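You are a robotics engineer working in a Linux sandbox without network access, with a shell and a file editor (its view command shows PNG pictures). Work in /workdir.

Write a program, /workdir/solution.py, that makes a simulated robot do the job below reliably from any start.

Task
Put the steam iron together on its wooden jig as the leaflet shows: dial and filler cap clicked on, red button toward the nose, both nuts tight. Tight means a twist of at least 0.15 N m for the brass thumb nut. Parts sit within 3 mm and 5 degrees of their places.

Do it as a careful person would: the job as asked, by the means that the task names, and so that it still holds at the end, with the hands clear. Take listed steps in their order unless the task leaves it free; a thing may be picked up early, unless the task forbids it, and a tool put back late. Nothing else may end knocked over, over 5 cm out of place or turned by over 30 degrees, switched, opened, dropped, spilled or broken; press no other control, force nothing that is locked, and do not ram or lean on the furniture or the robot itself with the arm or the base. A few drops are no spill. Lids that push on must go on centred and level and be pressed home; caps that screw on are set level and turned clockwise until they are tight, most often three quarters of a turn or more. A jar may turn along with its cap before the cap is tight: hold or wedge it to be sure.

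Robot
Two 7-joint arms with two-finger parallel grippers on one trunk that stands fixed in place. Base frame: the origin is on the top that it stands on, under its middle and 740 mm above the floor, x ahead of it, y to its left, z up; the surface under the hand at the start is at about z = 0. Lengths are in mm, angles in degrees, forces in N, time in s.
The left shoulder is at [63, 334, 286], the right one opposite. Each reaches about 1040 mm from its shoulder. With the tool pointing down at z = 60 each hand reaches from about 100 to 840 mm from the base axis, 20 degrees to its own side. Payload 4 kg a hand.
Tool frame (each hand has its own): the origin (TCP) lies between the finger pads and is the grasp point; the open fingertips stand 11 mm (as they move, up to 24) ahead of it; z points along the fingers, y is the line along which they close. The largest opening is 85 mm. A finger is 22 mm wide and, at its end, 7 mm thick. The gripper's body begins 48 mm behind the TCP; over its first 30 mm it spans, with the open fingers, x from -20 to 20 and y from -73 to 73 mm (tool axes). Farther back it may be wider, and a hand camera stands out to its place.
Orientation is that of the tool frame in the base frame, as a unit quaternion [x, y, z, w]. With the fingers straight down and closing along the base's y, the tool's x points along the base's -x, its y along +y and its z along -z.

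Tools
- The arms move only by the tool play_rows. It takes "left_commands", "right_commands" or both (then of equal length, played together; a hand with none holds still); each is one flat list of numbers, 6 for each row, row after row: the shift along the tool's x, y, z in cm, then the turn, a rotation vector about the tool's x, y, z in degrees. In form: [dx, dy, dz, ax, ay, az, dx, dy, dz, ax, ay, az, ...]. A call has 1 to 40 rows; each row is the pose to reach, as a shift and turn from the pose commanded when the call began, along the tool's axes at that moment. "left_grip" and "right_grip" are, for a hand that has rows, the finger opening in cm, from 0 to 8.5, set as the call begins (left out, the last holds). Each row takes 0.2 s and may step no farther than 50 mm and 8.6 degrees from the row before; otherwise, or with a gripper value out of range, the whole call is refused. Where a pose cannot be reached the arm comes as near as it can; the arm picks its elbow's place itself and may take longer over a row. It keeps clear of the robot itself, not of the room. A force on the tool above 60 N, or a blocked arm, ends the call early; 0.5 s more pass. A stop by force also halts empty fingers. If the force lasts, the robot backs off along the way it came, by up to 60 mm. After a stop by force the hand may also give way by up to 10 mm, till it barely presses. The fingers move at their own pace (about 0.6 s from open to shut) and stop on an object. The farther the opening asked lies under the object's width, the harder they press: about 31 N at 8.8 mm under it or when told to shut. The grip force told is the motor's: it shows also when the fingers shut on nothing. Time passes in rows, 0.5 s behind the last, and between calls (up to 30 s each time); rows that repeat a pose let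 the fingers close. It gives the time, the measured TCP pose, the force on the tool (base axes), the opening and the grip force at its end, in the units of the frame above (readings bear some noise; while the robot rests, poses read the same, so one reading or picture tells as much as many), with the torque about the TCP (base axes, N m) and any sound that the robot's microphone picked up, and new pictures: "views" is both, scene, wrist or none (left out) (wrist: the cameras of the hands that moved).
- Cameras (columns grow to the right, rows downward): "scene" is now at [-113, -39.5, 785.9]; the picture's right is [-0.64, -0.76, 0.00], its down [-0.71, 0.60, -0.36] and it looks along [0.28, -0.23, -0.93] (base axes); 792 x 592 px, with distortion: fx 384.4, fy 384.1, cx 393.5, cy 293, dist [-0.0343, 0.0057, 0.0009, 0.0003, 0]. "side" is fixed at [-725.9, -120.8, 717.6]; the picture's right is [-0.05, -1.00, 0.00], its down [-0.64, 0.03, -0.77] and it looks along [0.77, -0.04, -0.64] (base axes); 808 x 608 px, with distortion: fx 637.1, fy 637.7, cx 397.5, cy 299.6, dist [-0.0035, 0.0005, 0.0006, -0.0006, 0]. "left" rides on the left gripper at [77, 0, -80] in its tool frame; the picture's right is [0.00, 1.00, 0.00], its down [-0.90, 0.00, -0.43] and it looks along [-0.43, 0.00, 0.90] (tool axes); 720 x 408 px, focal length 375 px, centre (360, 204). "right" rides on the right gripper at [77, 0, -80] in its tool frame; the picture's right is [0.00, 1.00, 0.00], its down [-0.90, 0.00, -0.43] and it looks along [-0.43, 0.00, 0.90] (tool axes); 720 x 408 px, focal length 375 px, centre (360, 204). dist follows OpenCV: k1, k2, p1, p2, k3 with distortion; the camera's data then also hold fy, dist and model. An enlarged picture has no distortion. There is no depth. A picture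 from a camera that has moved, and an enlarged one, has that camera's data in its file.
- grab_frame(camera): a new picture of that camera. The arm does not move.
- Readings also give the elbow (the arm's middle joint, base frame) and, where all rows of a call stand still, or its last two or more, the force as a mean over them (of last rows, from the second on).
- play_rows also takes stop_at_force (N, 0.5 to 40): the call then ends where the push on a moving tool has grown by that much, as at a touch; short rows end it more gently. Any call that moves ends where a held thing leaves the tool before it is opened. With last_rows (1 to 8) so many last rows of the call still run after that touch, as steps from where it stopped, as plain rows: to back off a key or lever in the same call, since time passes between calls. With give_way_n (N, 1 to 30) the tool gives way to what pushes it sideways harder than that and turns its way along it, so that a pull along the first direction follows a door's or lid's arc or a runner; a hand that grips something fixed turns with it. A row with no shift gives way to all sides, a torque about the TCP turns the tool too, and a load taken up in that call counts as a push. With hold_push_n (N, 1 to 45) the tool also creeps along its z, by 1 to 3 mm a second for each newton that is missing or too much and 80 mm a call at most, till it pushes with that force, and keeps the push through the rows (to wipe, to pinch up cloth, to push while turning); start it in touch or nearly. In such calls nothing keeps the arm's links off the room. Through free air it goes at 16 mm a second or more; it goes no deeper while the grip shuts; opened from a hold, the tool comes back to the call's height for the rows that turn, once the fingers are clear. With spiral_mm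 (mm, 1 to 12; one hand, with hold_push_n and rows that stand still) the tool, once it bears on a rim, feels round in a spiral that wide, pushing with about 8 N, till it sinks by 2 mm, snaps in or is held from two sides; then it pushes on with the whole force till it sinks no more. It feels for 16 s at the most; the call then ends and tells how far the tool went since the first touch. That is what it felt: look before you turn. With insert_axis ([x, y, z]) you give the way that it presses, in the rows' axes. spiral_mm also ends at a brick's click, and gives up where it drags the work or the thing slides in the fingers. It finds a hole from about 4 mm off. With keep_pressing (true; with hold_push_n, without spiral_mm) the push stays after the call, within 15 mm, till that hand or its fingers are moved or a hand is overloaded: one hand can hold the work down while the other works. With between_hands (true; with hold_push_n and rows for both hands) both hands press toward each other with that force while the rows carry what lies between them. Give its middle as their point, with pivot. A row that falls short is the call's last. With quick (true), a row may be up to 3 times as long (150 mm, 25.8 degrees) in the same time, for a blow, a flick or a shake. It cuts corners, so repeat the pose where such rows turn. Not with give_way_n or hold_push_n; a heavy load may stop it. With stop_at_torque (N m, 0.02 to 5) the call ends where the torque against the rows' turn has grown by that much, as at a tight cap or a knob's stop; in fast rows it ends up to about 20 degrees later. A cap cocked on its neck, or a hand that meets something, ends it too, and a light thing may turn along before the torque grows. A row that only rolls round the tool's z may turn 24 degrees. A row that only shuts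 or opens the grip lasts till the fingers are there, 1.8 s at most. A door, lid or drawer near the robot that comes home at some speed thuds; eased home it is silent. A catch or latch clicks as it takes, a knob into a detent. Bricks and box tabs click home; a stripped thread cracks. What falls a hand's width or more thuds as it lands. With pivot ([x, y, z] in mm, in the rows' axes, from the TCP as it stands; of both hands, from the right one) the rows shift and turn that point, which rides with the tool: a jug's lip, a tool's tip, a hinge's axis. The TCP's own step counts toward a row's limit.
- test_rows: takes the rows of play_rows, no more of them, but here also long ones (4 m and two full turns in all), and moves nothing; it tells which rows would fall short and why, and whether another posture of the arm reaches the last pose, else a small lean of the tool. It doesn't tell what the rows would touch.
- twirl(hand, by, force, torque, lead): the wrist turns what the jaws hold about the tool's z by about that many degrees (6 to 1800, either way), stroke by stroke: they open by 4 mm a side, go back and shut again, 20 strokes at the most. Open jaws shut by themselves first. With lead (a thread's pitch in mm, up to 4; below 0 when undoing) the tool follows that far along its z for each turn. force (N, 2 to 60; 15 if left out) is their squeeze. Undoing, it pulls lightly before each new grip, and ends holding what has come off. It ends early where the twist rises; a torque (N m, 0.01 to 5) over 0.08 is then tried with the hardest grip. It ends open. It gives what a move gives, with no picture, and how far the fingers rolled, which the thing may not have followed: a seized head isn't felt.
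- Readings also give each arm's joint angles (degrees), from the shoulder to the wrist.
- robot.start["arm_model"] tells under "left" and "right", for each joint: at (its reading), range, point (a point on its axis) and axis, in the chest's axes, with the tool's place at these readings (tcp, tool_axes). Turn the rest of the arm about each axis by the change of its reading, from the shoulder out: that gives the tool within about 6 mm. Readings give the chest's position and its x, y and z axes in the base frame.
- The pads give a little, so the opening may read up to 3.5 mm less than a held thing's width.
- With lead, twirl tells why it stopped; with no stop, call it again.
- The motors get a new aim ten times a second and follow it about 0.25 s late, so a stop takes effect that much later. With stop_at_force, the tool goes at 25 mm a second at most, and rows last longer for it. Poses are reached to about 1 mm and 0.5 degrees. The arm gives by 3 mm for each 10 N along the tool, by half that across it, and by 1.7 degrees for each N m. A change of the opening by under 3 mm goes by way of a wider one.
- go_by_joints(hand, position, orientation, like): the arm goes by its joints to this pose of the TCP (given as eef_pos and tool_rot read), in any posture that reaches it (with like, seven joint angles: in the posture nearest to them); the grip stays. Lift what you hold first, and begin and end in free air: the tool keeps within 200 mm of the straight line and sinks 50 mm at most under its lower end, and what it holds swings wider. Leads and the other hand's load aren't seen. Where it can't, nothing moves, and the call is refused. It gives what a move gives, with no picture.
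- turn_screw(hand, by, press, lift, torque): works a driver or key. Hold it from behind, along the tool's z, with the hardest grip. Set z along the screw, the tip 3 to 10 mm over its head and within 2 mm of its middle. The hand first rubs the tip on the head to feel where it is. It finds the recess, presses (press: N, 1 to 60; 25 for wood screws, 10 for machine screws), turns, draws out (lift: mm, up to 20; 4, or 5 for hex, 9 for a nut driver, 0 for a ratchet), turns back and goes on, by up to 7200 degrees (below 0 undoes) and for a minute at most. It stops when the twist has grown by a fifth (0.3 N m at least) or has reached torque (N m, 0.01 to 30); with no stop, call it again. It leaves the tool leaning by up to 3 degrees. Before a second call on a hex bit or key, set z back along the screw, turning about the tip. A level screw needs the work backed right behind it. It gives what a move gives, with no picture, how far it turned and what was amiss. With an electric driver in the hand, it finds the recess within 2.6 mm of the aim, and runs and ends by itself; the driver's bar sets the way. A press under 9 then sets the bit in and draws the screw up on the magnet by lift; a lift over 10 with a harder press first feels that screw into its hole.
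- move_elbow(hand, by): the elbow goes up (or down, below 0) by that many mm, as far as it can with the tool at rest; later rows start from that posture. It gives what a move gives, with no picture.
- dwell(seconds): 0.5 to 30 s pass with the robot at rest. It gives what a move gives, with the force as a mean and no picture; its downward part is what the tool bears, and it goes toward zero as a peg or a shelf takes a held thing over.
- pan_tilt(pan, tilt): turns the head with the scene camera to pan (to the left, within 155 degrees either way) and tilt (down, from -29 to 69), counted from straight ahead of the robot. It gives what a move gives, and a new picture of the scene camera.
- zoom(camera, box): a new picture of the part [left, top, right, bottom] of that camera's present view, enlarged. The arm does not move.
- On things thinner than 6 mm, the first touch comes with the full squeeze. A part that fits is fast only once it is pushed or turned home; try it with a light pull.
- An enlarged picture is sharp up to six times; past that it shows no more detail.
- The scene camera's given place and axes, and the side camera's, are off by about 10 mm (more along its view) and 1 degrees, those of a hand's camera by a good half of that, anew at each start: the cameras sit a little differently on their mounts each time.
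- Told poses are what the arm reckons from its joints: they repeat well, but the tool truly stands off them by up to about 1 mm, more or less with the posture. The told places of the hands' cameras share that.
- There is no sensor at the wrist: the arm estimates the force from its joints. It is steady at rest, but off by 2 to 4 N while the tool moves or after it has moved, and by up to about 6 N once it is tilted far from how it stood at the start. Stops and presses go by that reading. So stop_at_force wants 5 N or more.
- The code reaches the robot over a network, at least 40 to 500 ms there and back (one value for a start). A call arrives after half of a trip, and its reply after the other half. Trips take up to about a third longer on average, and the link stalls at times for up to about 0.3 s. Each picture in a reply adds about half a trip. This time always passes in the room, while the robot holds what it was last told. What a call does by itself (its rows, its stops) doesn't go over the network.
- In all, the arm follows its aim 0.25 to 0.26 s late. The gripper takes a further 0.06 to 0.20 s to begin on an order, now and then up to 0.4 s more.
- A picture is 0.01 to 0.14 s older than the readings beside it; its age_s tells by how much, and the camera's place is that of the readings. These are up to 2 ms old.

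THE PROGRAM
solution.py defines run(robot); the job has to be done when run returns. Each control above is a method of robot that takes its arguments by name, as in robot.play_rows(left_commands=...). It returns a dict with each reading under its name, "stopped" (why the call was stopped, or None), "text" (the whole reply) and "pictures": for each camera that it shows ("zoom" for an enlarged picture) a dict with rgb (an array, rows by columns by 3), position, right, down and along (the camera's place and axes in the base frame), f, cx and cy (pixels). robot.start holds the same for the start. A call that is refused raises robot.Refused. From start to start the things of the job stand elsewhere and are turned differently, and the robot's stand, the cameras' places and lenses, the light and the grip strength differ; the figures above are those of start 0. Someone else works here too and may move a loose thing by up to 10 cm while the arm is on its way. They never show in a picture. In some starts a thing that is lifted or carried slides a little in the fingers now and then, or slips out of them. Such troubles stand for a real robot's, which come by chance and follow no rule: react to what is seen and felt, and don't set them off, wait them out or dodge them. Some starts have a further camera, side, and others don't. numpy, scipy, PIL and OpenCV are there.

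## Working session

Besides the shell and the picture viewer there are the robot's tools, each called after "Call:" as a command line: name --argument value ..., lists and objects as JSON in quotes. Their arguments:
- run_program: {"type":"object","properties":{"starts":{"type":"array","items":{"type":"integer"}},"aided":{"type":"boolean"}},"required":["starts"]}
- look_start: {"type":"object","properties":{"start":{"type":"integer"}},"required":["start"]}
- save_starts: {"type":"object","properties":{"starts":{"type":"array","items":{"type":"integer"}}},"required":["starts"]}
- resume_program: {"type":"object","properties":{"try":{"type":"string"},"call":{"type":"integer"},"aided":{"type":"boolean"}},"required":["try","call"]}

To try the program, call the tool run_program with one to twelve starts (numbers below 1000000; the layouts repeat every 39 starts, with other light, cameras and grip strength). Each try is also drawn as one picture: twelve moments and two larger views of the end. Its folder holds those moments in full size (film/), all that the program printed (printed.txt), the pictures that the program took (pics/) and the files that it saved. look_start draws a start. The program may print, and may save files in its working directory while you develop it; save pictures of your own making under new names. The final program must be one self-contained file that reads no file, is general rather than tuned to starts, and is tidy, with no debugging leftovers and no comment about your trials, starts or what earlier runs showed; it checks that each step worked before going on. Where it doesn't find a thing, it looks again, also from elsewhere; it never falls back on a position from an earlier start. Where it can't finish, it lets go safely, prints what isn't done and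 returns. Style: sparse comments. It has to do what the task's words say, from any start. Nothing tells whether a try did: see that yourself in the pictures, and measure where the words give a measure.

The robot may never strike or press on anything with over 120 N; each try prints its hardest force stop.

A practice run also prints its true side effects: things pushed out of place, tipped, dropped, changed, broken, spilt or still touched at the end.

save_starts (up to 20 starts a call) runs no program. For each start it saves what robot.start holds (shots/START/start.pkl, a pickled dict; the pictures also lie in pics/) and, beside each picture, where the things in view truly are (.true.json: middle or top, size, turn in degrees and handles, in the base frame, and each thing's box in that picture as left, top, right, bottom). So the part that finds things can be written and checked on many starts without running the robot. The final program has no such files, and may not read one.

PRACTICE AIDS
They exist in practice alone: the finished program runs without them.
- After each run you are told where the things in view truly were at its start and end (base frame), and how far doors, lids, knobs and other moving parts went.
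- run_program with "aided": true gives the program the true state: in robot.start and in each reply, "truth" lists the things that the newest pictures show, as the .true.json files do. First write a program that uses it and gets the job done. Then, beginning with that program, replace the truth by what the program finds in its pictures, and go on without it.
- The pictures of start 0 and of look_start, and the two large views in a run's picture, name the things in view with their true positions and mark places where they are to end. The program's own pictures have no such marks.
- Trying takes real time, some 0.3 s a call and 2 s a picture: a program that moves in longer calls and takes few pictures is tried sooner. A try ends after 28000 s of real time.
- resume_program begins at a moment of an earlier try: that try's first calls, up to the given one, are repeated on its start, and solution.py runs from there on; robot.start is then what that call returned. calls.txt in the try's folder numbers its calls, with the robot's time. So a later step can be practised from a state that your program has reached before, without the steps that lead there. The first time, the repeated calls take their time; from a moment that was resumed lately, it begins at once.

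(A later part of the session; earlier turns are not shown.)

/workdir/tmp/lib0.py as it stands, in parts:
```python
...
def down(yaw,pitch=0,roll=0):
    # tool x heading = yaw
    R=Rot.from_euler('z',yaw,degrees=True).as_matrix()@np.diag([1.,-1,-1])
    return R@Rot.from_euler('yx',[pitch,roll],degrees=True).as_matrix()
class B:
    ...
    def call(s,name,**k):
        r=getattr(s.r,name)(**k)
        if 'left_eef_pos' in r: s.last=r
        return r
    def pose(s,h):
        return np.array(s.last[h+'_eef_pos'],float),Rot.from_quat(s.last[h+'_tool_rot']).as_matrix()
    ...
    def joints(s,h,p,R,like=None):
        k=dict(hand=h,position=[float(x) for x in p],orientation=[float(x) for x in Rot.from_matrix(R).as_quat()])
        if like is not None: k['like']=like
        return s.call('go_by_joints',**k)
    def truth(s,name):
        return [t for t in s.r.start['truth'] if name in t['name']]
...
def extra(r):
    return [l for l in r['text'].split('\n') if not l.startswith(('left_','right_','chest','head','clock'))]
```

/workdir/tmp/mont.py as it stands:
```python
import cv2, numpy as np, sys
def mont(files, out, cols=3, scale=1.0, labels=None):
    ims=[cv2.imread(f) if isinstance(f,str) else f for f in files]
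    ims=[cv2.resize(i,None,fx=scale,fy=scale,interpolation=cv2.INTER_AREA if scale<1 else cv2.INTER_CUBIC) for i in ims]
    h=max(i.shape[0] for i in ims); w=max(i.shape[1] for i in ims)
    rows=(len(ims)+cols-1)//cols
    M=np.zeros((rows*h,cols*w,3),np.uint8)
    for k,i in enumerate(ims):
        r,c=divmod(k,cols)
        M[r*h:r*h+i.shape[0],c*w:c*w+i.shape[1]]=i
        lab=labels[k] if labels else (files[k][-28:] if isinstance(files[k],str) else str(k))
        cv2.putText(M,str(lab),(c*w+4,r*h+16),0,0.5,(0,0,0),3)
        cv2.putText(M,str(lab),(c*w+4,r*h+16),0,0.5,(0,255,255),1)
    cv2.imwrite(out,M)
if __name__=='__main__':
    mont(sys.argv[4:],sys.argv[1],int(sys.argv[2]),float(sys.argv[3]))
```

View /workdir/tmp/m1.png

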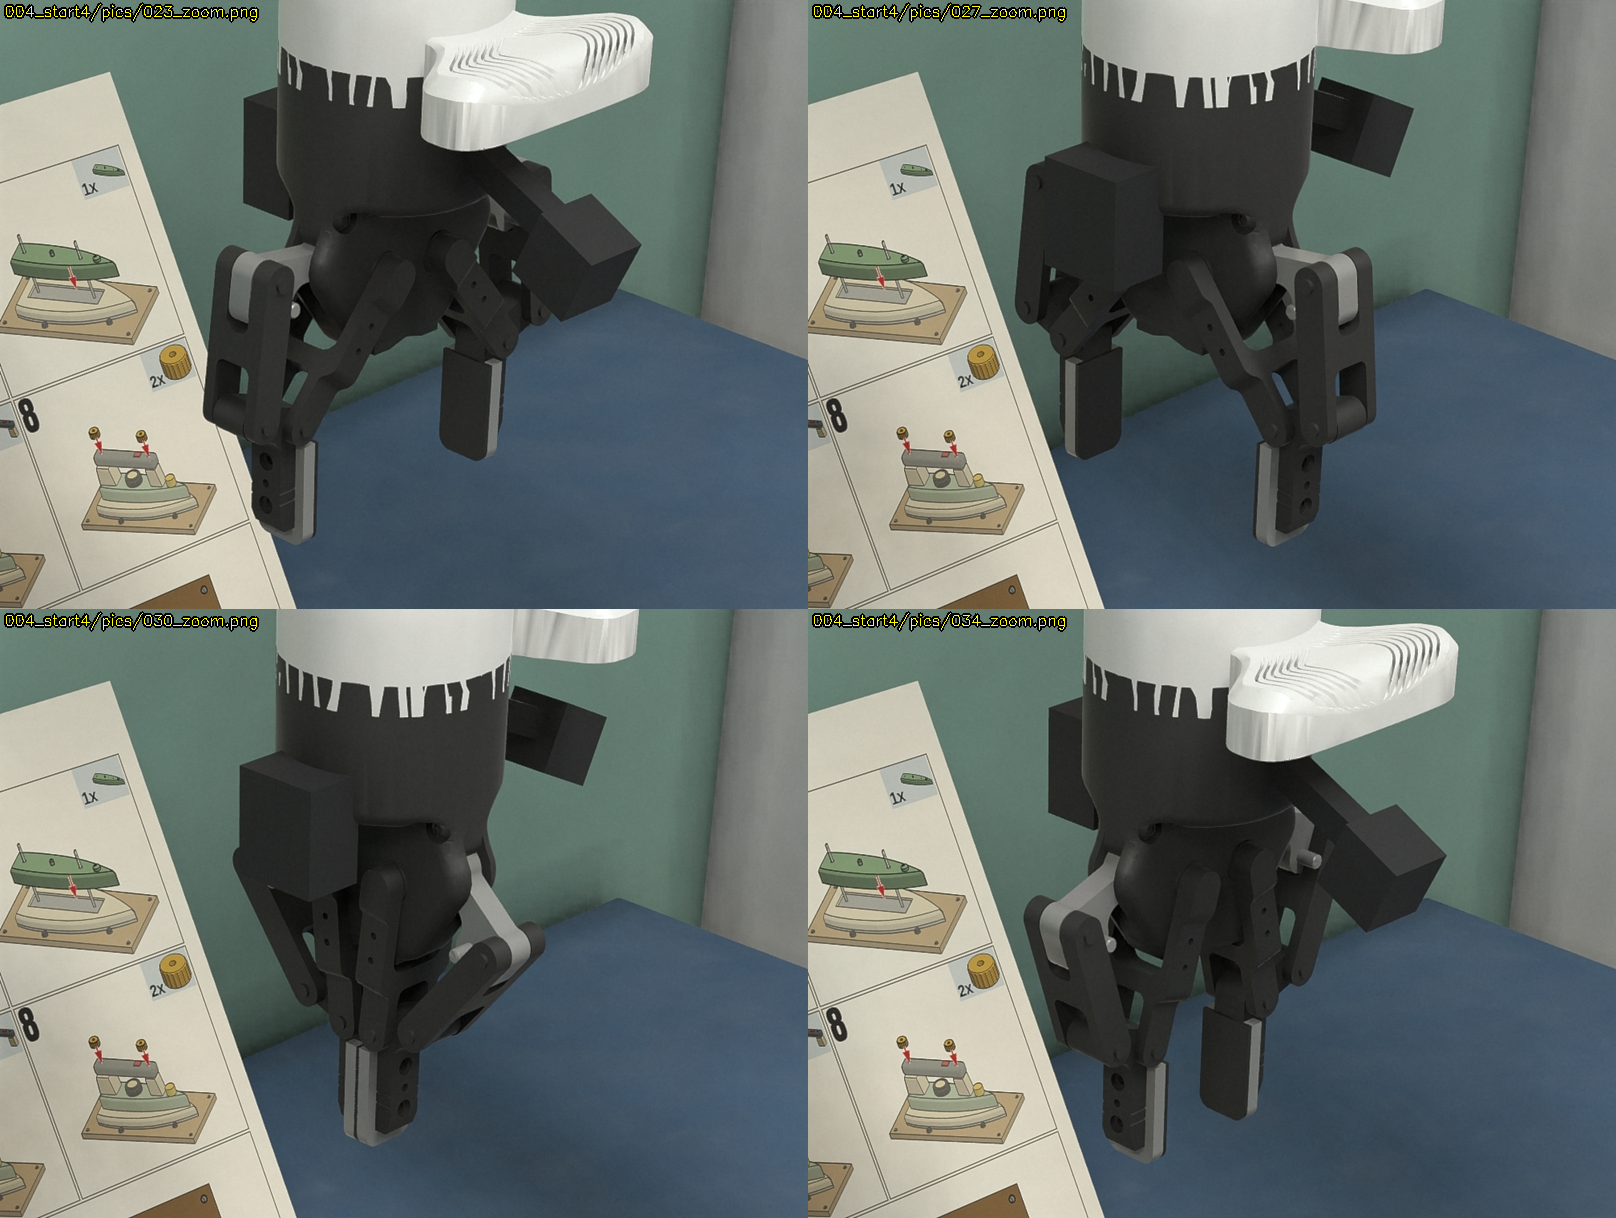

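View /workdir/tmp/m2.png

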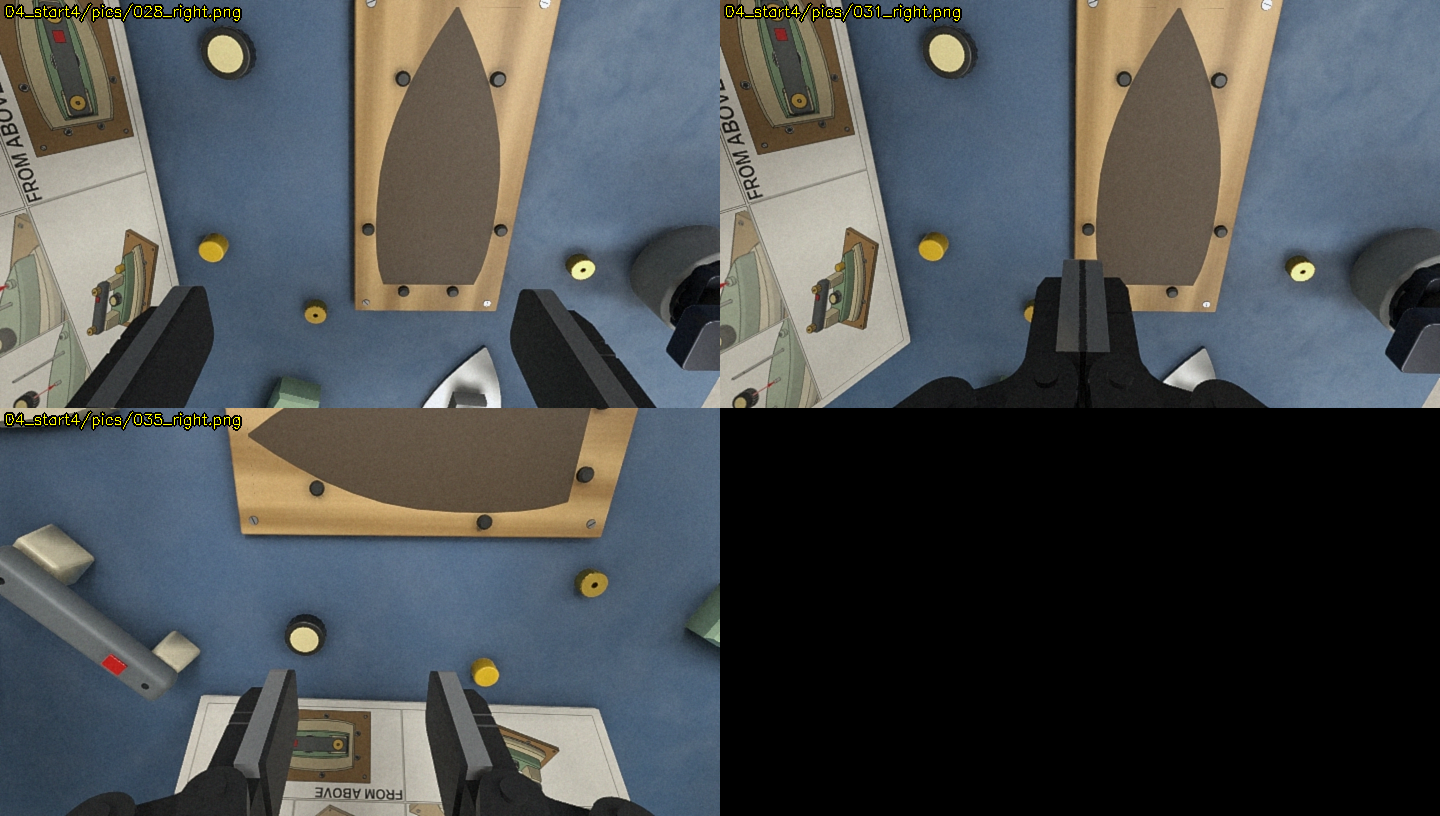

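```bash
cd /workdir; python3 tmp/mont.py tmp/m1.png 5 0.48 $(for i in 10 11 12 13 14 15 16 17 18 19 21 22 23 25 27 28 30 31 33 34 35 36 37 38 24; do echo shots/$i/pics/000_scene.png; done)
cat > tmp/kin0.py <<'E'
def rot_about(axis,ang):
    K=np.array([[0,-axis[2],axis[1]],[axis[2],0,-axis[0]],[-axis[1],axis[0],0]])
    s,c=np.sin(ang)[:,None,None],np.cos(ang)[:,None,None]
    return np.eye(3)+s*K+(1-c)*(K@K)
EY,EZ=np.array([0.,1,0]),np.array([0.,0,1])
class Kin:
    def __init__(s,m,chest):
        s.at=np.array(m['at']); s.lim=np.array(m['range'])
        s.w=np.array(m['axis']); s.w/=np.linalg.norm(s.w,axis=1)[:,None]
        s.p=np.array(m['point'])+chest; s.tcp=np.array(m['tcp'])+chest
        s.R=Rot.from_matrix(np.array(m['tool_axes']).T).as_matrix()
        P,W,t,R=s.fk(np.zeros((1,7)))
        s.sign=np.sign([W[0,i,1 if i%2 else 2] for i in range(7)])
        s.R0=R[0]; s.S=np.array([P[0,0,0],P[0,0,1],P[0,1,2]])
        s.L=np.diff([P[0,1,2],P[0,3,2],P[0,5,2],t[0,2]])
    def fk(s,Q):
        d=np.radians(np.atleast_2d(Q)-s.at); n=len(d)
        R=np.tile(np.eye(3),(n,1,1)); t=np.zeros((n,3)); P=[];W=[]
        for i in range(7):
            P.append(R@s.p[i]+t); W.append(R@s.w[i])
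            R=R@rot_about(s.w[i],d[:,i]); t=P[-1]-R@s.p[i]
        return np.stack(P,1),np.stack(W,1),R@s.tcp+t,R@s.R
    def ik(s,p,R,swivel):
        n=len(p); a,b,c=s.L
        v=p-R[:,:,2]*c-s.S; d=np.linalg.norm(v,axis=1); u=v/d[:,None]
        d=np.clip(d,a-b+20,a+b-1)
        up=EZ-u*u[:,2:]; up/=np.linalg.norm(up,axis=1)[:,None]+1e-9
        sw=np.radians(swivel)[:,None]
        e=up*np.cos(sw)+np.cross(u,up)*np.sin(sw)
        al=np.arccos((a*a+d*d-b*b)/(2*a*d))[:,None]
        z=u*np.cos(al)+e*np.sin(al); y=np.cross(e,u)
        M=np.stack([np.cross(y,z),y,z],-1)
        q4=np.pi-np.arccos((a*a+b*b-d*d)/(2*a*b))
        def zyz(M):
            q=np.stack([np.arctan2(M[:,1,2],M[:,0,2]),np.arccos(np.clip(M[:,2,2],-1,1)),np.arctan2(M[:,2,1],-M[:,2,0])],1)
            return q
        A=zyz(M); f=np.abs(A[:,2])>np.pi/2
        A[f]=A[f]*[1,-1,1]+[np.pi,0,np.pi]
        C=zyz((M@rot_about(EY,q4)).transpose(0,2,1)@R@s.R0.T)
        Q=(np.degrees(np.c_[A,q4,C])*s.sign+180)%360-180
        return s.refine(Q,p,R)
    def refine(s,Q,p,R,its=6):
        for i in range(its+1):
            P,W,t,Rq=s.fk(Q)
            err=np.c_[p-t,300*Rot.from_matrix(R@Rq.transpose(0,2,1)).as_rotvec()]
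            if i==its: break
            J=np.concatenate([np.cross(W,t[:,None]-P),300*W],2)
            x=np.linalg.solve(J.transpose(0,2,1)@J+100*np.eye(6),err[:,:,None])
            Q=Q+np.degrees(J@x)[:,:,0].clip(-15,15)
        ok=(np.linalg.norm(err,axis=1)<1)&((Q>s.lim[:,0]+2)&(Q<s.lim[:,1]-2)).all(1)
        return Q,ok
E
cat tmp/lib0.py tmp/kin0.py > tmp/l.py; python3 - <<'E'
import sys; sys.path.insert(0,'tmp')
from l import *
import pickle
for st in (0,4,11):
  s=pickle.load(open(f'shots/{st}/start.pkl','rb'))
  for h in ('left','right'):
    k=Kin(s['arm_model'][h],np.array(s['chest position']))
    print(k.sign,k.S,k.L,k.R0.round(3).tolist()); 
    if st==0: print(k.fk(np.zeros(7))[0])
    p=np.array([s[h+'_eef_pos']]*3); R=Rot.from_quat([s[h+'_tool_rot']]*3).as_matrix()
    print(k.ik(p,R,np.array([-30,0,30.])),s[h+'_joint angles'])
E
```

```text
[-1.  1.  1.  1.  1.  1.  1.] [ 59.9 329.9 285.9] [420.82 314.35 309.5 ] [[-1.0, 0.0, -0.0], [-0.0, -1.0, -0.0], [-0.0, -0.0, 1.0]]
[[[  59.9   329.9   157.6 ]
  [  59.88  335.32  285.9 ]
  [  59.79  341.66  496.29]
  [  59.83  335.22  706.72]
  [  59.77  328.95  915.15]
  [  59.84  328.69 1021.07]
  [  59.78  328.56 1188.47]]]
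(array([[ 25.36,  48.51, -37.07,  43.68,  26.9 ,  93.81, 129.97],
       [ 37.53,  44.45,  -0.  ,  44.65,  -0.  ,  90.91, 142.47],
       [ 50.77,  46.54,  37.46,  45.68, -26.27,  93.93, 155.09]]), array([ True,  True,  True])) [37.7, 44.4, 0.5, 44.7, -0.3, 90.9, 142.6]
[ 1.  1. -1.  1. -1.  1. -1.] [  59.9 -330.1  285.9] [420.79 314.39 309.5 ] [[-1.0, -0.0, -0.0], [0.0, -1.0, 0.0], [-0.0, 0.0, 1.0]]
[[[  59.9  -330.1   157.6 ]
  [  59.86 -335.43  285.9 ]
  [  59.9  -341.89  496.33]
  [  59.88 -335.42  706.69]
  [  59.89 -329.05  915.15]
  [  59.95 -328.83 1021.08]
  [  59.97 -328.66 1188.48]]]
(array([[ -83.46,  -18.45,  -58.69,  107.53,  -15.77,   82.44, -151.79],
       [  -1.25,   -7.48,    0.18,  108.86,    0.13,   78.5 , -178.6 ],
       [  78.24,  -21.88,   56.04,  110.19,   18.3 ,   82.77,  153.43]]), array([ True, False,  True])) [96.9, -34.8, 56.6, 110.2, 28.5, 90.6, 134.7]
[-1.  1.  1.  1.  1.  1.  1.] [ 60.1 329.8 285.8] [420.79 314.31 309.5 ] [[-1.0, 0.0, -0.0], [-0.0, -1.0, 0.0], [-0.0, 0.0, 1.0]]
(array([[ -30.51,   30.1 ,  -60.56,   93.72,   27.26,   72.42,  144.67],
       [   8.89,   18.29,    0.04,   95.11,   -0.01,   66.6 ,  171.04],
       [  51.35,   26.59,   62.62,   96.59,  -24.68,   72.12, -163.5 ]]), array([ True,  True,  True])) [-34.2, 35.2, -70.6, 93.6, 34.1, 76.0, 138.2]
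[ 1.  1. -1.  1. -1.  1. -1.] [  60.1 -330.2  285.8] [420.78 314.29 309.5 ] [[-1.0, -0.0, -0.0], [0.0, -1.0, 0.0], [-0.0, 0.0, 1.0]]
(array([[  50.48,   33.81,   50.35,   83.18,  -26.31,   75.18, -178.25],
       [  20.71,   28.02,    0.02,   81.89,    0.03,   69.98,  159.29],
       [  -7.19,   36.53,  -49.29,   80.68,   27.88,   75.27,  136.53]]), array([False,  True,  True])) [-2.5, 33.5, -39.3, 80.9, 21.4, 73.1, 141.7]
[-1.  1.  1.  1.  1.  1.  1.] [ 60.  330.1 285.8] [420.8 314.3 309.5] [[-1.0, 0.0, -0.0], [-0.0, -1.0, -0.0], [-0.0, -0.0, 1.0]]
(array([[ -8.19,  28.6 , -59.84,  81.59,  24.52,  83.62, 128.71],
       [ 28.61,  18.01,   0.04,  82.97,  -0.12,  78.96, 151.33],
       [ 68.49,  25.14,  61.47,  84.44, -22.19,  83.43, 173.08]]), array([ True,  True, False])) [6.1, 21.2, -33.0, 82.2, 11.5, 79.9, 140.6]
[ 1.  1. -1.  1. -1.  1. -1.] [  60.  -329.9  285.8] [420.78 314.32 309.5 ] [[-1.0, 0.0, 0.0], [-0.0, -1.0, 0.0], [0.0, 0.0, 1.0]]
(array([[  75.25,   19.79,   75.07,   88.45,  -19.26,   86.35, -179.83],
       [  21.92,   10.69,    0.07,   86.83,   -0.08,   82.33,  158.17],
       [ -26.06,   24.19,  -71.93,   85.32,   22.96,   86.84,  134.48]]), array([False,  True,  True])) [-20.4, 19.0, -58.9, 85.4, 16.3, 84.6, 141.4]
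```

View /workdir/tmp/m1.png

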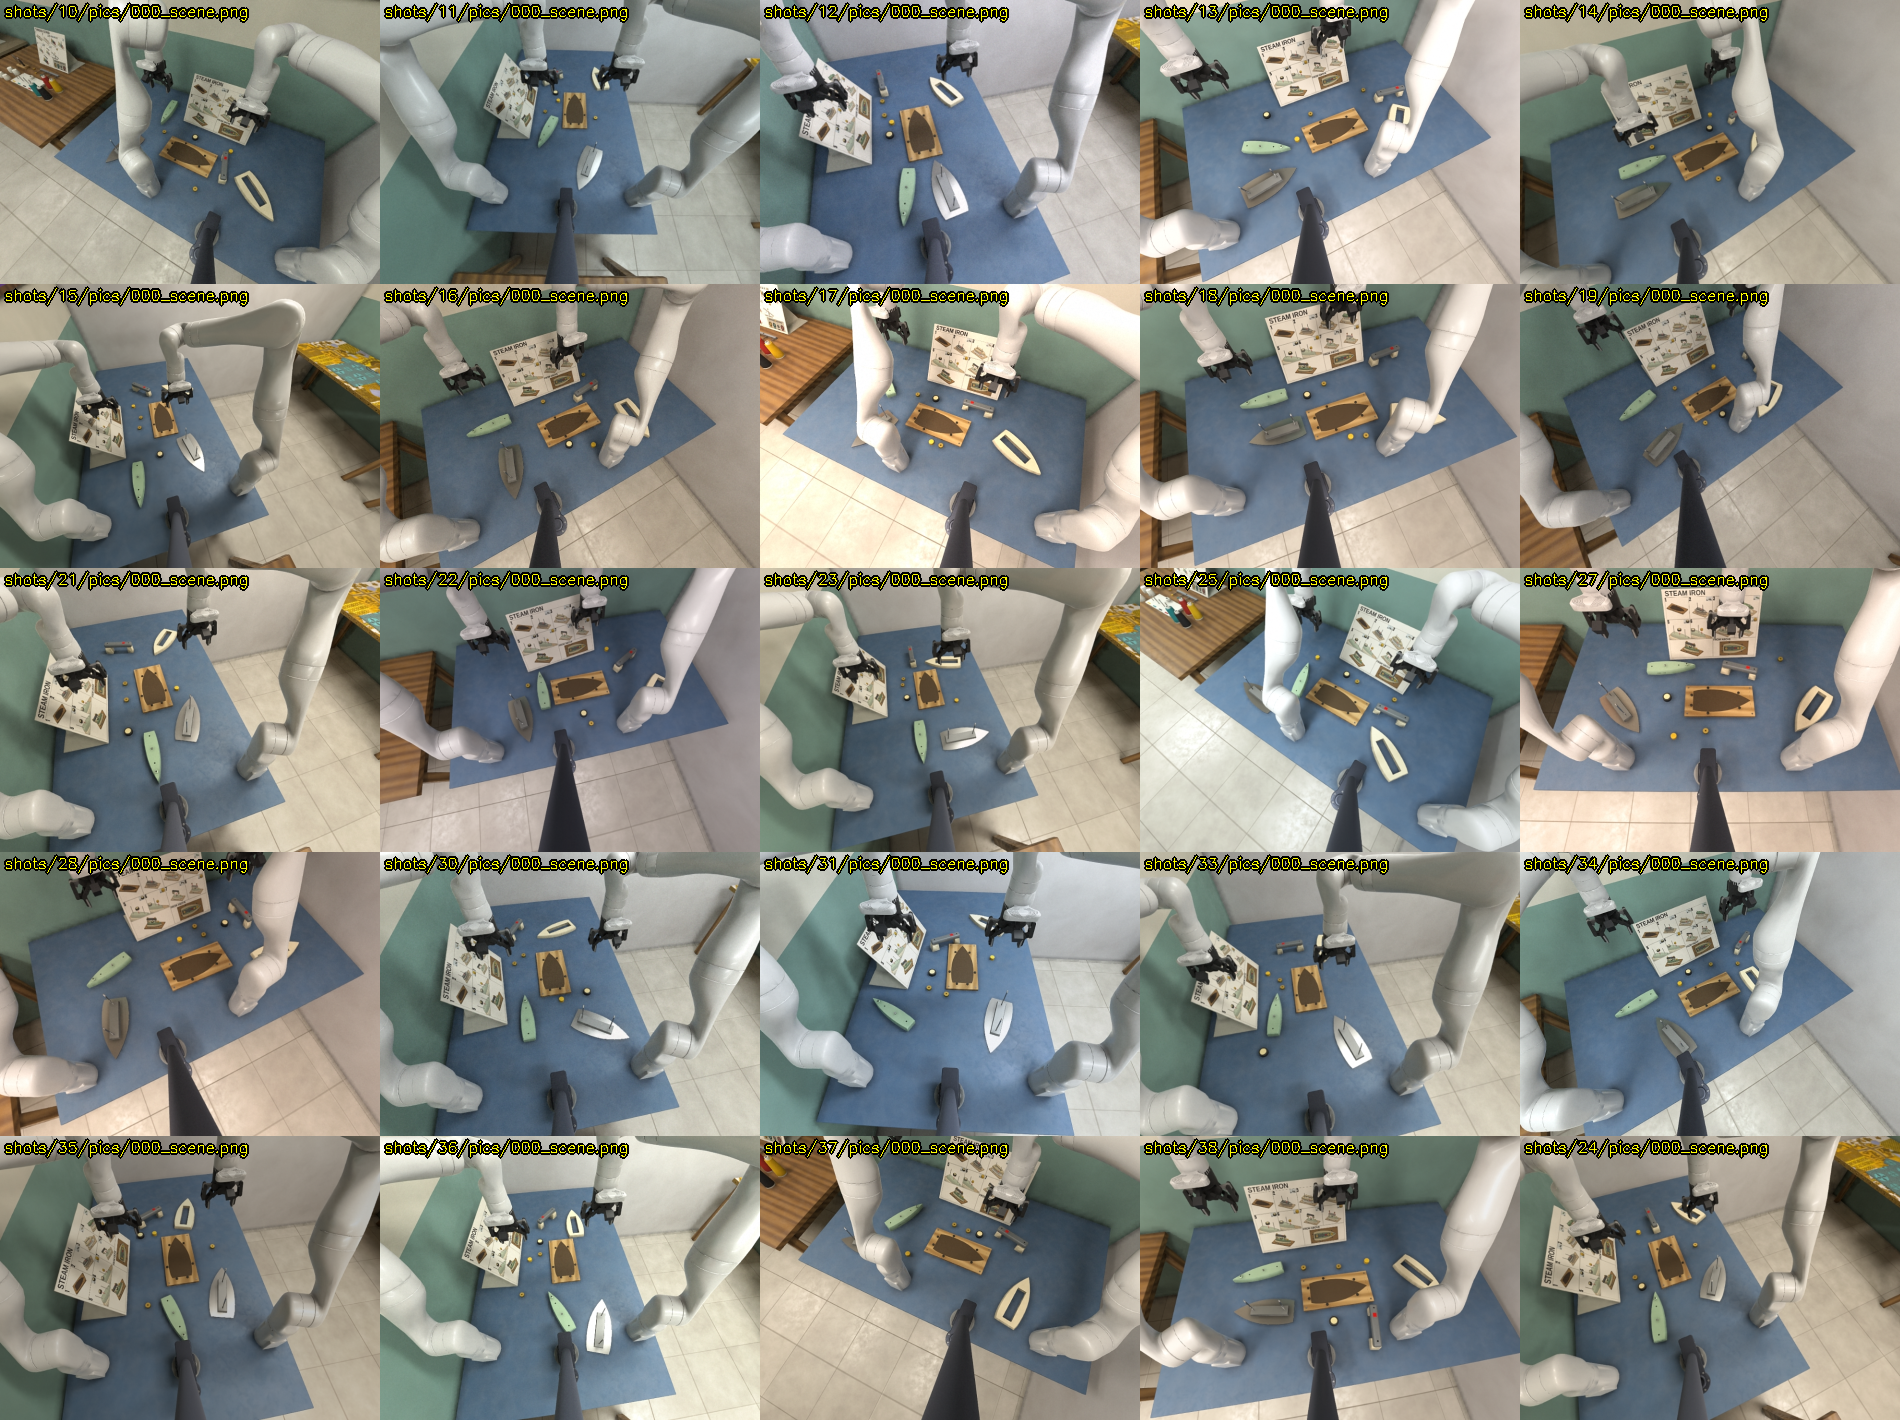

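```bash
cd /workdir; python3 - <<'E'
import json,glob,collections
S=collections.defaultdict(set)
for f in glob.glob('shots/*/pics/*.true.json'):
    for t in json.load(open(f))['things']: S[t['name']].add((tuple(t['size']),t['tilt']))
print(dict(S))
E
cat tmp/lib0.py tmp/kin0.py > solution.py; cat >> solution.py <<'E'
import pickle
CP=np.array([77.,0,-80]); CA=np.array([-0.4314,0,0.9022])
def run(robot):
    b=B(robot); s=robot.start
    K={h:Kin(s['arm_model'][h],np.array(s['chest position'])) for h in ('left','right')}
    def sol(h,p,R):
        sw=np.array([0,10,-10,20,-20,30,-30.])
        Q,ok=K[h].ik(np.tile(p,(7,1)),np.tile(R,(7,1,1)),sw)
        return Q[ok][0] if ok.any() else None
    def go(h,p,R):
        q=sol(h,np.array(p,float),R)
        if q is None: return False
        try:
            t=b.last['clock']; r=b.joints(h,p,R,[float(x) for x in q])
            print(h,round(r['clock']-t,1),r['stopped'],np.array(r[h+'_joint angles'])-q,np.array(r[h+'_eef_pos'])-p,extra(r)[1:])
        except robot.Refused as e:
            print('refused',e); return False
        return True
    h='right'
    end=b.truth('handle')[0]['centre'][0]>700
    go('left',[310,330,400],down(270) if end else down(90))
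    if not end: go('left',[180,550,400],down(90))
    T=[]
    if end:
        T=[('jig',[540,-60,12],0,300),('plate',b.truth('plate')[0]['centre'][:2]+[30],b.truth('plate')[0]['yaw'],330),('tank',b.truth('tank')[0]['centre'],b.truth('tank')[0]['yaw'],260)]
    else:
        T=[('jig',[290,280,12],0,300)]+[(n,b.truth(n)[0]['centre'],b.truth(n)[0]['yaw'],d) for n,d in (('shield',280),('handle',250),('cap',220),('nut',220),('dial',220))]
        T[4]=('nut',[155,130,7],0,220)
    log=[]
    for name,c,y0,dist in T:
        for dy in (0,90,180,270):
            for pitch in (25,0,-28):
                if name in('cap','nut','dial') and (dy%180==0 or pitch==0): continue
                R=down(y0+dy,pitch)
                p=np.array(c)-R@CA*dist-R@CP
                if p[2]<(170 if end else 110): continue
                if p[0]>480 and not end or (end and p[1]>170): continue
                if not go(h,p,R): continue
                b.call('dwell',seconds=0.5)
                r=b.call('grab_frame',camera=h); P=[r['pictures'][h]]
                if name in('cap','nut','dial'): boxes=[[300,170,420,238]]
                elif name=='jig': boxes=[]
                else: boxes=[[180,0,540,204],[180,204,540,408]] if dy%180==0 else [[60,119,360,289],[360,119,660,289]]
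                for bx in boxes: P.append(b.call('zoom',camera=h,box=bx)['pictures']['zoom'])
                log.append(dict(name=name,dy=dy,pitch=pitch,pose=b.pose(h),pics=P,q=b.last[h+'_joint angles']))
    pickle.dump((s['truth'],log),open('data.pkl','wb'))
E
```

```text
{'sole plate': {((250.0, 110.0, 134.0), 0)}, 'cream heat shield': {((250.0, 110.0, 18.0), 0)}, 'green water tank': {((225.0, 59.0, 37.0), 0)}, 'grey handle': {((166.0, 38.0, 66.0), 0)}, 'black heat dial': {((40.0, 38.0, 16.0), 0)}, 'yellow filler cap': {((24.0, 24.0, 16.0), 0)}, 'brass thumb nut': {((24.0, 23.0, 13.0), 0)}, 'leaflet': {((420.0, 193.0, 265.0), 0)}}
```

Call:
run_program --starts '[12,10]' --aided true

```text
start 12: the program ran to its end; ended at 200 s after 122 calls; force stops 0; side effects: none; picture: runs/005_start12/film.png
truly, at the start (base frame, mm): sole plate middle [207.0, -86.0, 67.0], turned 6.0 degrees; cream heat shield middle [744.0, -217.0, 9.0], turned 23.0 degrees; green water tank middle [205.0, 70.0, 19.0], turned 165.0 degrees; grey handle middle [864.0, 102.0, 33.0], turned 4.0 degrees; black heat dial middle [515.0, 101.0, 8.0], turned -132.0 degrees; yellow filler cap middle [587.0, 82.0, 8.0], turned -23.0 degrees; brass thumb nut middle [643.0, 113.0, 7.0], turned -28.0 degrees; brass thumb nut middle [744.0, 114.0, 7.0], turned -119.0 degrees; leaflet middle [599.0, 277.0, 133.0], turned -3.0 degrees
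truly, at the end (base frame, mm): sole plate middle [207.0, -86.0, 67.0], turned 6.0 degrees; cream heat shield middle [744.0, -217.0, 9.0], turned 23.0 degrees; green water tank middle [205.0, 70.0, 19.0], turned 165.0 degrees; grey handle middle [864.0, 102.0, 33.0], turned 4.0 degrees; black heat dial middle [515.0, 101.0, 8.0], turned -132.0 degrees; yellow filler cap middle [587.0, 82.0, 8.0], turned -23.0 degrees; brass thumb nut middle [643.0, 113.0, 7.0], turned -28.0 degrees; brass thumb nut middle [744.0, 114.0, 7.0], turned -119.0 degrees; leaflet middle [599.0, 277.0, 133.0], turned -3.0 degrees
left 4.4 None [-1.46  0.01 -1.37  0.01 -0.03 -0.11  0.18] [ 0.4 -0.4  0.1] []
right 10.8 None [-0.58  0.18 -1.07 -0.16  0.87  0.35 -0.81] [ 0.07  0.6  -0.55] []
right 3.1 None [ 0.06 -0.04  0.    0.3   0.1  -0.37 -0.16] [ 0.08  0.1  -0.66] []
right 7.1 None [-1.9   0.06 -3.11 -0.14  1.79 -0.44 -1.44] [-0.3   0.07  0.85] []
right 3.0 None [-0.35  0.01 -0.6   0.07  0.3  -0.08 -0.06] [-0.4  -0.32 -0.46] []
right 5.7 None [-0.83  0.02 -1.41  0.01  0.9  -0.03 -0.79] [-0.18  0.2   0.04] []
right 15.1 None [ 1.   -0.02  2.59  0.01 -1.67 -0.3   1.07] [ 0.1  -0.17 -0.15] []
right 2.7 None [ 0.17 -0.06  0.29  0.12 -0.2  -0.16  0.02] [ 0.1   0.02 -0.66] []
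right 4.0 None [-4.05 -0.08 -3.58  0.07 -0.37 -0.52  0.56] [ 0.2  -0.37 -0.05] []
right 4.6 None [-0.53  0.17 -0.99 -0.04  0.41 -0.03 -0.87] [-0.3   0.27 -0.63] []
right 3.1 None [-0.54  0.08 -1.03 -0.09  0.42 -0.05 -0.56] [-0.35  0.18 -0.56] []
right 7.1 None [ 0.08  0.02  0.36 -0.03 -0.14  0.21  0.06] [-0.13 -0.4   0.25] []
right 4.4 None [-2.74  0.16 -3.09 -0.05  0.41 -0.11 -0.45] [-0.67 -0.   -0.63] []
right 3.3 None [-0.21 -0.05 -0.42  0.14  0.26 -0.1   0.05] [ 0.02 -0.25  0.14] []
right 8.6 None [-3.59  0.42 -4.76 -0.23  1.07 -0.27 -1.82] [-0.2   0.47 -0.55] []
right 3.4 None [-2.81  0.27 -2.46 -0.29 -0.32  0.21  0.36] [ 0.    0.03 -0.23] []
right 5.4 None [-7.    0.27 -7.32 -0.4   0.49  0.69 -0.64] [0.35 0.02 0.24] []
right 11.6 None [ 0.84 -0.02  1.35 -0.03 -0.37 -0.1   0.75] [0.43 0.3  0.15] []
right 3.0 None [-1.49  0.32 -1.27 -0.27 -0.12  0.25  0.23] [ 0.27 -0.1   0.07] []
right 6.0 None [ 8.57 -0.38  8.2   0.21  0.23 -0.33 -0.5 ] [ 0.28 -0.15  0.34] []
right 10.2 None [-2.32  0.13 -3.33 -0.11  1.58 -0.68 -1.42] [-0.02 -0.24 -0.45] []
right 3.5 None [ 1.94 -0.02  2.88 -0.13 -1.59  0.25  1.63] [ 0.27 -0.    0.53] []
right 14.7 None [ 0.84  0.09  1.69  0.03 -0.95  0.03  1.07] [ 0.04  0.18 -0.15] []
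right 3.7 None [-1.09 -0.01 -1.49 -0.27  0.64  0.15 -0.89] [-0.2   0.47  0.53] []
right 3.7 None [ 0.66  0.08  0.87 -0.04 -0.41 -0.07  0.5 ] [ 0.12  0.04 -0.05] []
right 3.8 None [-0.73  0.23 -0.92 -0.42  0.31  0.4  -0.29] [0.43 0.3  0.33] []
right 6.7 None [-3.57  0.08 -4.24 -0.33  4.41 -0.01 -4.64] [0.16 0.32 0.55] []
right 3.9 None [-0.79  0.06 -1.11 -0.14  0.5   0.08 -0.43] [-0.    0.13  0.03] []

start 10: the program ran to its end; ended at 296 s after 149 calls; force stops 0; side effects: none; picture: runs/005_start10/film.png
truly, at the start (base frame, mm): sole plate middle [178.0, 612.0, 67.0], turned 167.0 degrees; cream heat shield middle [262.0, -150.0, 9.0], turned -129.0 degrees; green water tank middle [542.0, 526.0, 19.0], turned -173.0 degrees; grey handle middle [322.0, 46.0, 33.0], turned 16.0 degrees; black heat dial middle [440.0, 272.0, 8.0], turned -38.0 degrees; yellow filler cap middle [445.0, 46.0, 8.0], turned 42.0 degrees; brass thumb nut middle [390.0, 463.0, 7.0], turned 33.0 degrees; brass thumb nut middle [155.0, 130.0, 7.0], turned 47.0 degrees; leaflet middle [624.0, 192.0, 133.0], turned -91.0 degrees
truly, at the end (base frame, mm): sole plate middle [178.0, 612.0, 67.0], turned 167.0 degrees; cream heat shield middle [262.0, -150.0, 9.0], turned -129.0 degrees; green water tank middle [542.0, 526.0, 19.0], turned -173.0 degrees; grey handle middle [322.0, 46.0, 33.0], turned 16.0 degrees; black heat dial middle [440.0, 272.0, 8.0], turned -38.0 degrees; yellow filler cap middle [445.0, 46.0, 8.0], turned 42.0 degrees; brass thumb nut middle [390.0, 463.0, 7.0], turned 33.0 degrees; brass thumb nut middle [155.0, 130.0, 7.0], turned 47.0 degrees; leaflet middle [624.0, 192.0, 133.0], turned -91.0 degrees
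 []
right 5.2 None [ 0.16 -0.02  0.41  0.08 -0.3  -0.06  0.04] [-0.48  0.1   0.14] []
refused it found no way there; nothing moved
right 15.3 None [ 0.74 -0.22  1.8   0.46 -1.2  -0.44  1.05] [ 0.4  -0.28  0.24] []
right 4.3 None [-0.61 -0.01 -0.83 -0.01  0.92 -0.07 -0.58] [-0.2  -0.01  0.17] []
right 4.5 None [ 1.11 -0.02  1.78  0.29 -0.65 -0.14  0.64] [-0.23 -0.35 -0.25] []
right 4.3 None [ 1.85 -0.23  2.04  0.14 -0.1  -0.12 -0.02] [0.06 0.43 0.18] []
right 4.8 None [-1.09  0.23 -1.19 -0.29  0.16  0.41 -0.15] [ 0.45 -0.03  0.35] []
right 5.8 None [ 3.42 -0.05  3.91  0.19 -0.58 -0.04  0.67] [ 0.17 -0.14 -0.32] []
right 5.3 None [ 0.78  0.02  0.96  0.05 -0.33  0.23  0.16] [-0.43  0.33 -0.25] []
right 4.9 None [-1.51  0.17 -1.87 -0.35  0.62  0.37 -0.88] [-0.26  0.07  0.48] []
right 4.4 None [-0.47  0.16 -0.73 -0.16  0.22  0.07 -0.27] [-0.13  0.17 -0.05] []
right 9.8 None [-0.94 -0.02 -1.37  0.08  0.41 -0.37 -0.54] [-0.15  0.03 -0.45] []
right 5.6 None [-4.72  0.19 -5.42 -0.38  0.82  0.38 -1.12] [-0.27  0.14  0.48] []
right 5.8 None [-1.17  0.22 -1.66 -0.12  0.61  0.42 -0.59] [ 0.03 -0.23 -0.35] []
right 8.6 None [ 1.36 -0.08  1.69  0.31 -0.45 -0.75  0.62] [-0.25  0.55 -0.65] []
right 5.3 None [-0.77  0.06 -1.21 -0.06  0.81 -0.01 -0.65] [ 0.25 -0.2  -0.15] []
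right 4.9 None [-0.16  0.24 -0.61 -0.39  0.46  0.17 -0.15] [ 0.23  0.16 -0.93] []
right 9.0 None [-0.06  0.01 -0.31 -0.21  0.56  0.14 -0.84] [-0.05 -0.05 -0.05] []
right 5.4 None [ 1.47 -0.15  2.09  0.26 -0.99 -0.22  1.02] [ 0.2  -0.25 -0.55] []
right 4.5 None [ 0.07  0.03  0.29 -0.17 -0.23  0.06  0.2 ] [ 0.24 -0.07 -0.03] []
right 8.8 None [-1.86  0.08 -4.01 -0.04  2.52 -0.44 -2.17] [0.15 0.15 0.05] []
right 4.6 None [0.38 0.04 0.29 0.01 0.01 0.04 0.1 ] [ 0.05  0.5  -0.45] []
right 6.7 None [-1.56  0.06 -1.93 -0.14  0.5   0.7  -0.68] [ 0.07 -0.36  0.07] []
right 13.4 None [ 1.01 -0.02  2.18  0.11 -1.39 -0.27  1.28] [ 0.65 -0.15 -0.45] []
right 4.3 None [ 0.25 -0.19  0.49  0.21 -0.29 -0.33  0.43] [ 0.1  -0.35 -0.05] []
right 6.1 None [-0.18 -0.12 -0.53 -0.03  0.57 -0.22 -0.85] [-0.04  0.27  0.27] []
right 11.9 None [-1.79  0.17 -3.2  -0.27  2.34 -0.51 -1.99] [0.05 0.35 0.25] []
right 14.2 None [ 1.5  -0.2   2.69  0.16 -1.97 -0.64  1.37] [-0.25 -0.15  0.35] []
right 11.7 None [-3.12  0.08 -3.92  0.18  4.11 -1.54 -4.14] [ 0.   -0.26 -0.25] []
right 14.3 None [ 0.06 -0.2   0.09  0.39  0.01 -0.33  0.25] [ 0.1  -0.24 -0.55] []
right 10.3 None [-0.68 -0.02 -1.22 -0.11  2.03  0.19 -1.83] [-0.36  0.07  0.15] []
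```

```bash
cd /workdir; ls runs/005_start12 | head; cat runs/005_start12/calls.txt | head -5; python3 - <<'E'
import pickle,sys,cv2
sys.path.insert(0,'tmp')
from mont import mont
for st in (12,10):
    T,L=pickle.load(open(f'runs/005_start{st}/data.pkl','rb'))
    print(st,[(i,l['name'],l['dy'],l['pitch']) for i,l in enumerate(L)])
    if st==12: mont([l['pics'][0]['rgb'][...,::-1] for l in L],'tmp/m1.png',5,0.53,[f"{i} {l['name']} {l['dy']} {l['pitch']}" for i,l in enumerate(L)])
E
```

```text
calls.txt
data.pkl
film
film.png
pics
printed.txt
solution.py
1 4.4 s go_by_joints
2 15.2 s go_by_joints
3 16.4 s dwell
4 16.6 s grab_frame
5 19.5 s go_by_joints
12 [(0, 'jig', 0, 25), (1, 'jig', 0, 0), (2, 'jig', 90, 25), (3, 'jig', 90, 0), (4, 'jig', 180, 0), (5, 'jig', 270, 25), (6, 'jig', 270, 0), (7, 'plate', 0, 25), (8, 'plate', 0, 0), (9, 'plate', 0, -28), (10, 'plate', 90, 25), (11, 'plate', 90, 0), (12, 'plate', 90, -28), (13, 'plate', 180, 25), (14, 'plate', 180, 0), (15, 'plate', 180, -28), (16, 'plate', 270, 25), (17, 'plate', 270, 0), (18, 'plate', 270, -28), (19, 'tank', 0, 25), (20, 'tank', 0, 0), (21, 'tank', 90, 25), (22, 'tank', 90, 0), (23, 'tank', 180, 25), (24, 'tank', 180, 0), (25, 'tank', 270, 25), (26, 'tank', 270, 0)]
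10 [(0, 'jig', 0, 0), (1, 'jig', 90, 25), (2, 'jig', 180, 0), (3, 'jig', 270, 0), (4, 'jig', 270, -28), (5, 'shield', 0, 25), (6, 'shield', 0, 0), (7, 'shield', 90, 25), (8, 'shield', 90, 0), (9, 'shield', 90, -28), (10, 'shield', 180, 0), (11, 'shield', 180, -28), (12, 'shield', 270, 25), (13, 'shield', 270, 0), (14, 'shield', 270, -28), (15, 'handle', 0, 25), (16, 'handle', 0, 0), (17, 'handle', 0, -28), (18, 'handle', 90, 25), (19, 'handle', 90, 0), (20, 'handle', 90, -28), (21, 'handle', 180, 25), (22, 'handle', 180, 0), (23, 'handle', 180, -28), (24, 'handle', 270, 25), (25, 'handle', 270, 0), (26, 'handle', 270, -28), (27, 'cap', 90, 25), (28, 'cap', 270, 25), (29, 'nut', 90, 25), (30, 'nut', 270, 25), (31, 'dial', 90, 25)]
```

View /workdir/tmp/m1.png

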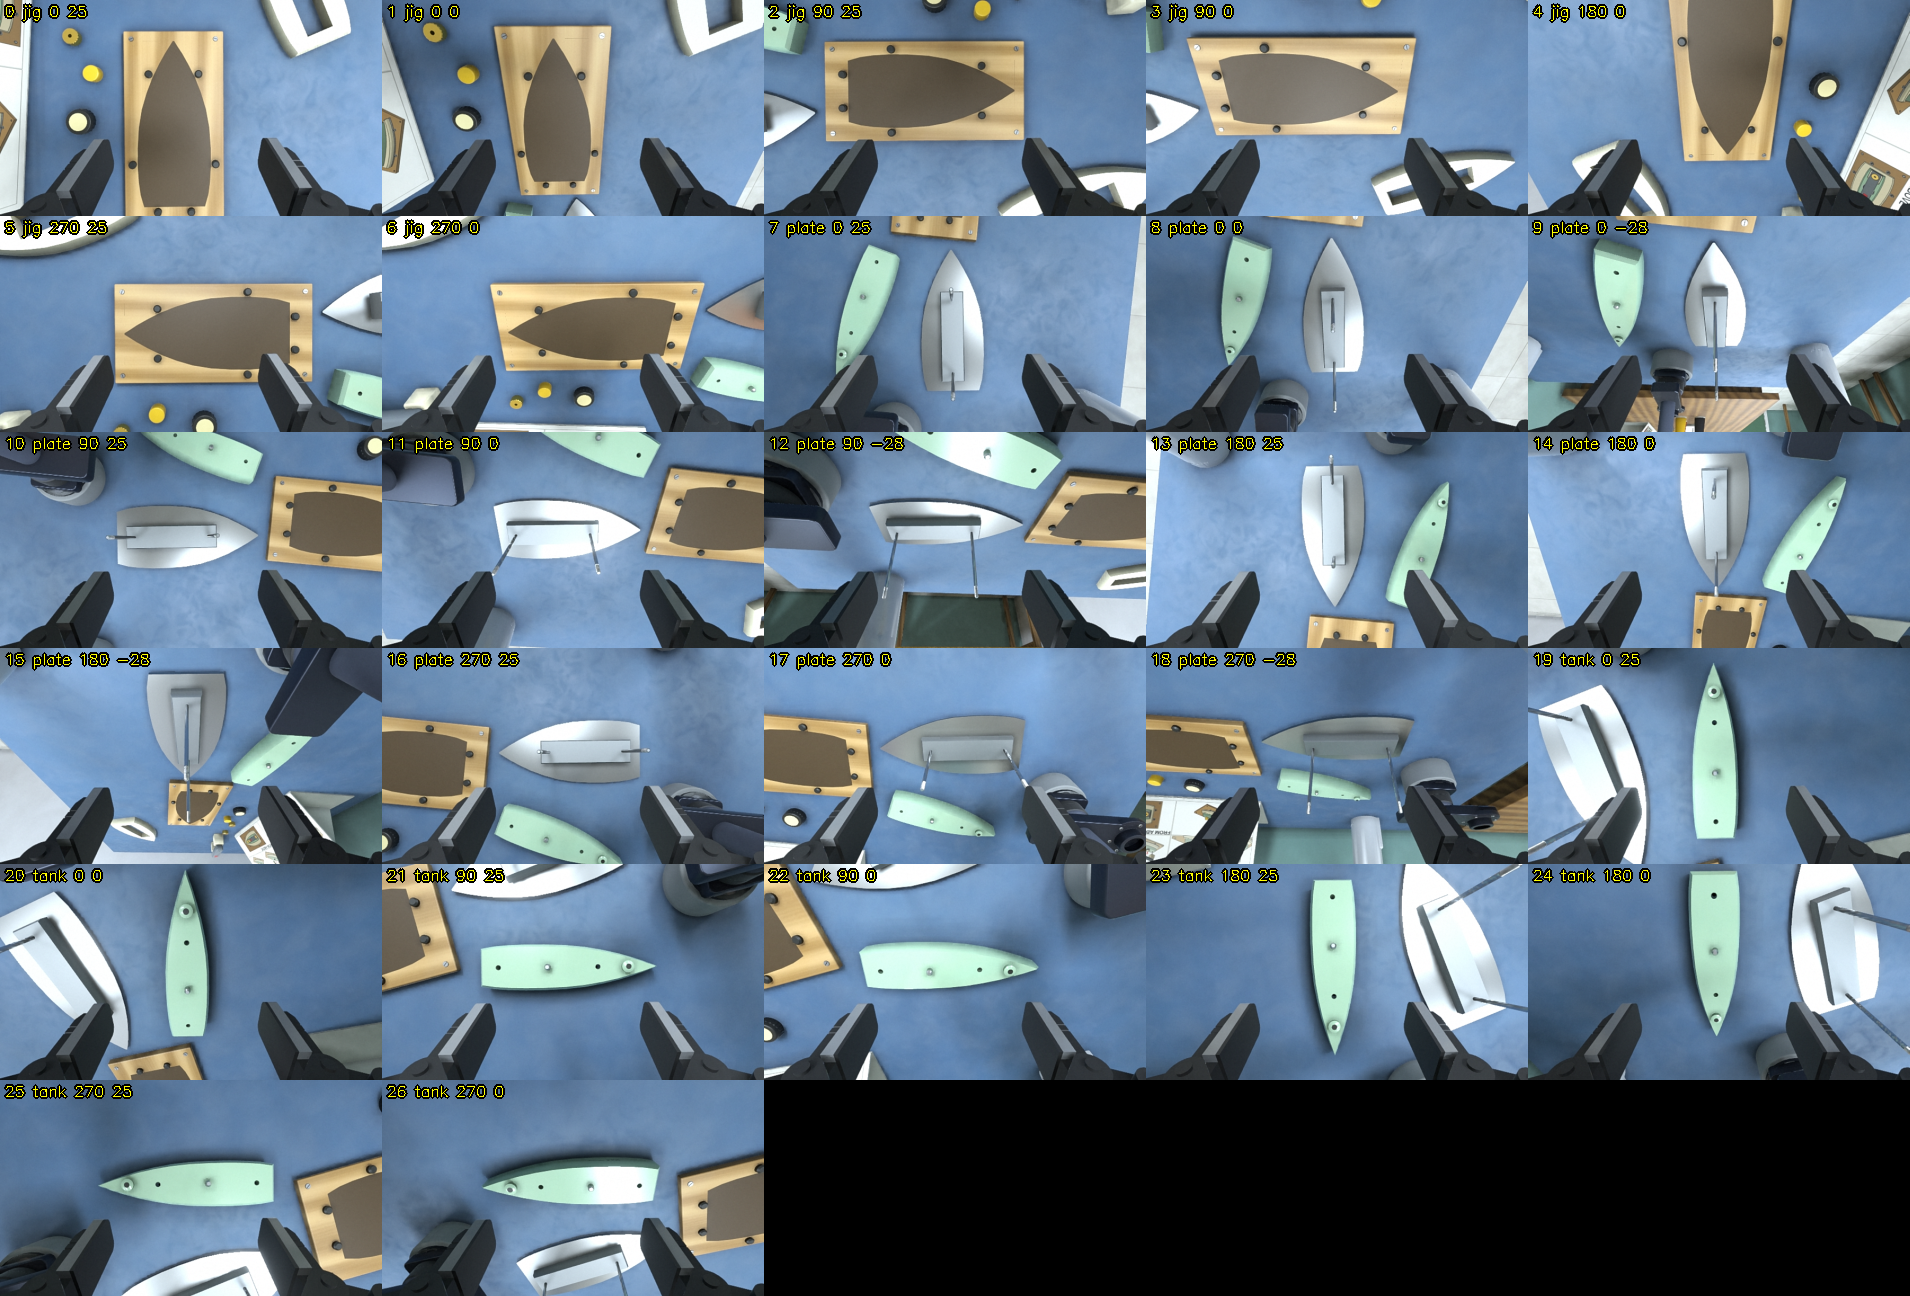

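```bash
cd /workdir; python3 - <<'E'
import pickle,sys,cv2
sys.path.insert(0,'tmp')
from mont import mont
T,L=pickle.load(open(f'runs/005_start12/data.pkl','rb'))
T,M=pickle.load(open(f'runs/005_start10/data.pkl','rb'))
ims=[L[18]['pics'][1],L[18]['pics'][2],L[26]['pics'][1],L[26]['pics'][2],M[9]['pics'][1],M[9]['pics'][2],M[20]['pics'][1],M[20]['pics'][2]]
mont([p['rgb'][::-1,::-1,::-1] for p in ims],'tmp/m1.png',2,1)
ims=[M[i]['pics'][1] for i in (27,29,31)]+[M[15]['pics'][1],M[17]['pics'][1],M[23]['pics'][1]]
mont([p['rgb'][::-1,::-1,::-1] for p in ims],'tmp/m2.png',3,0.8)
E
```

```text
(no output)
```

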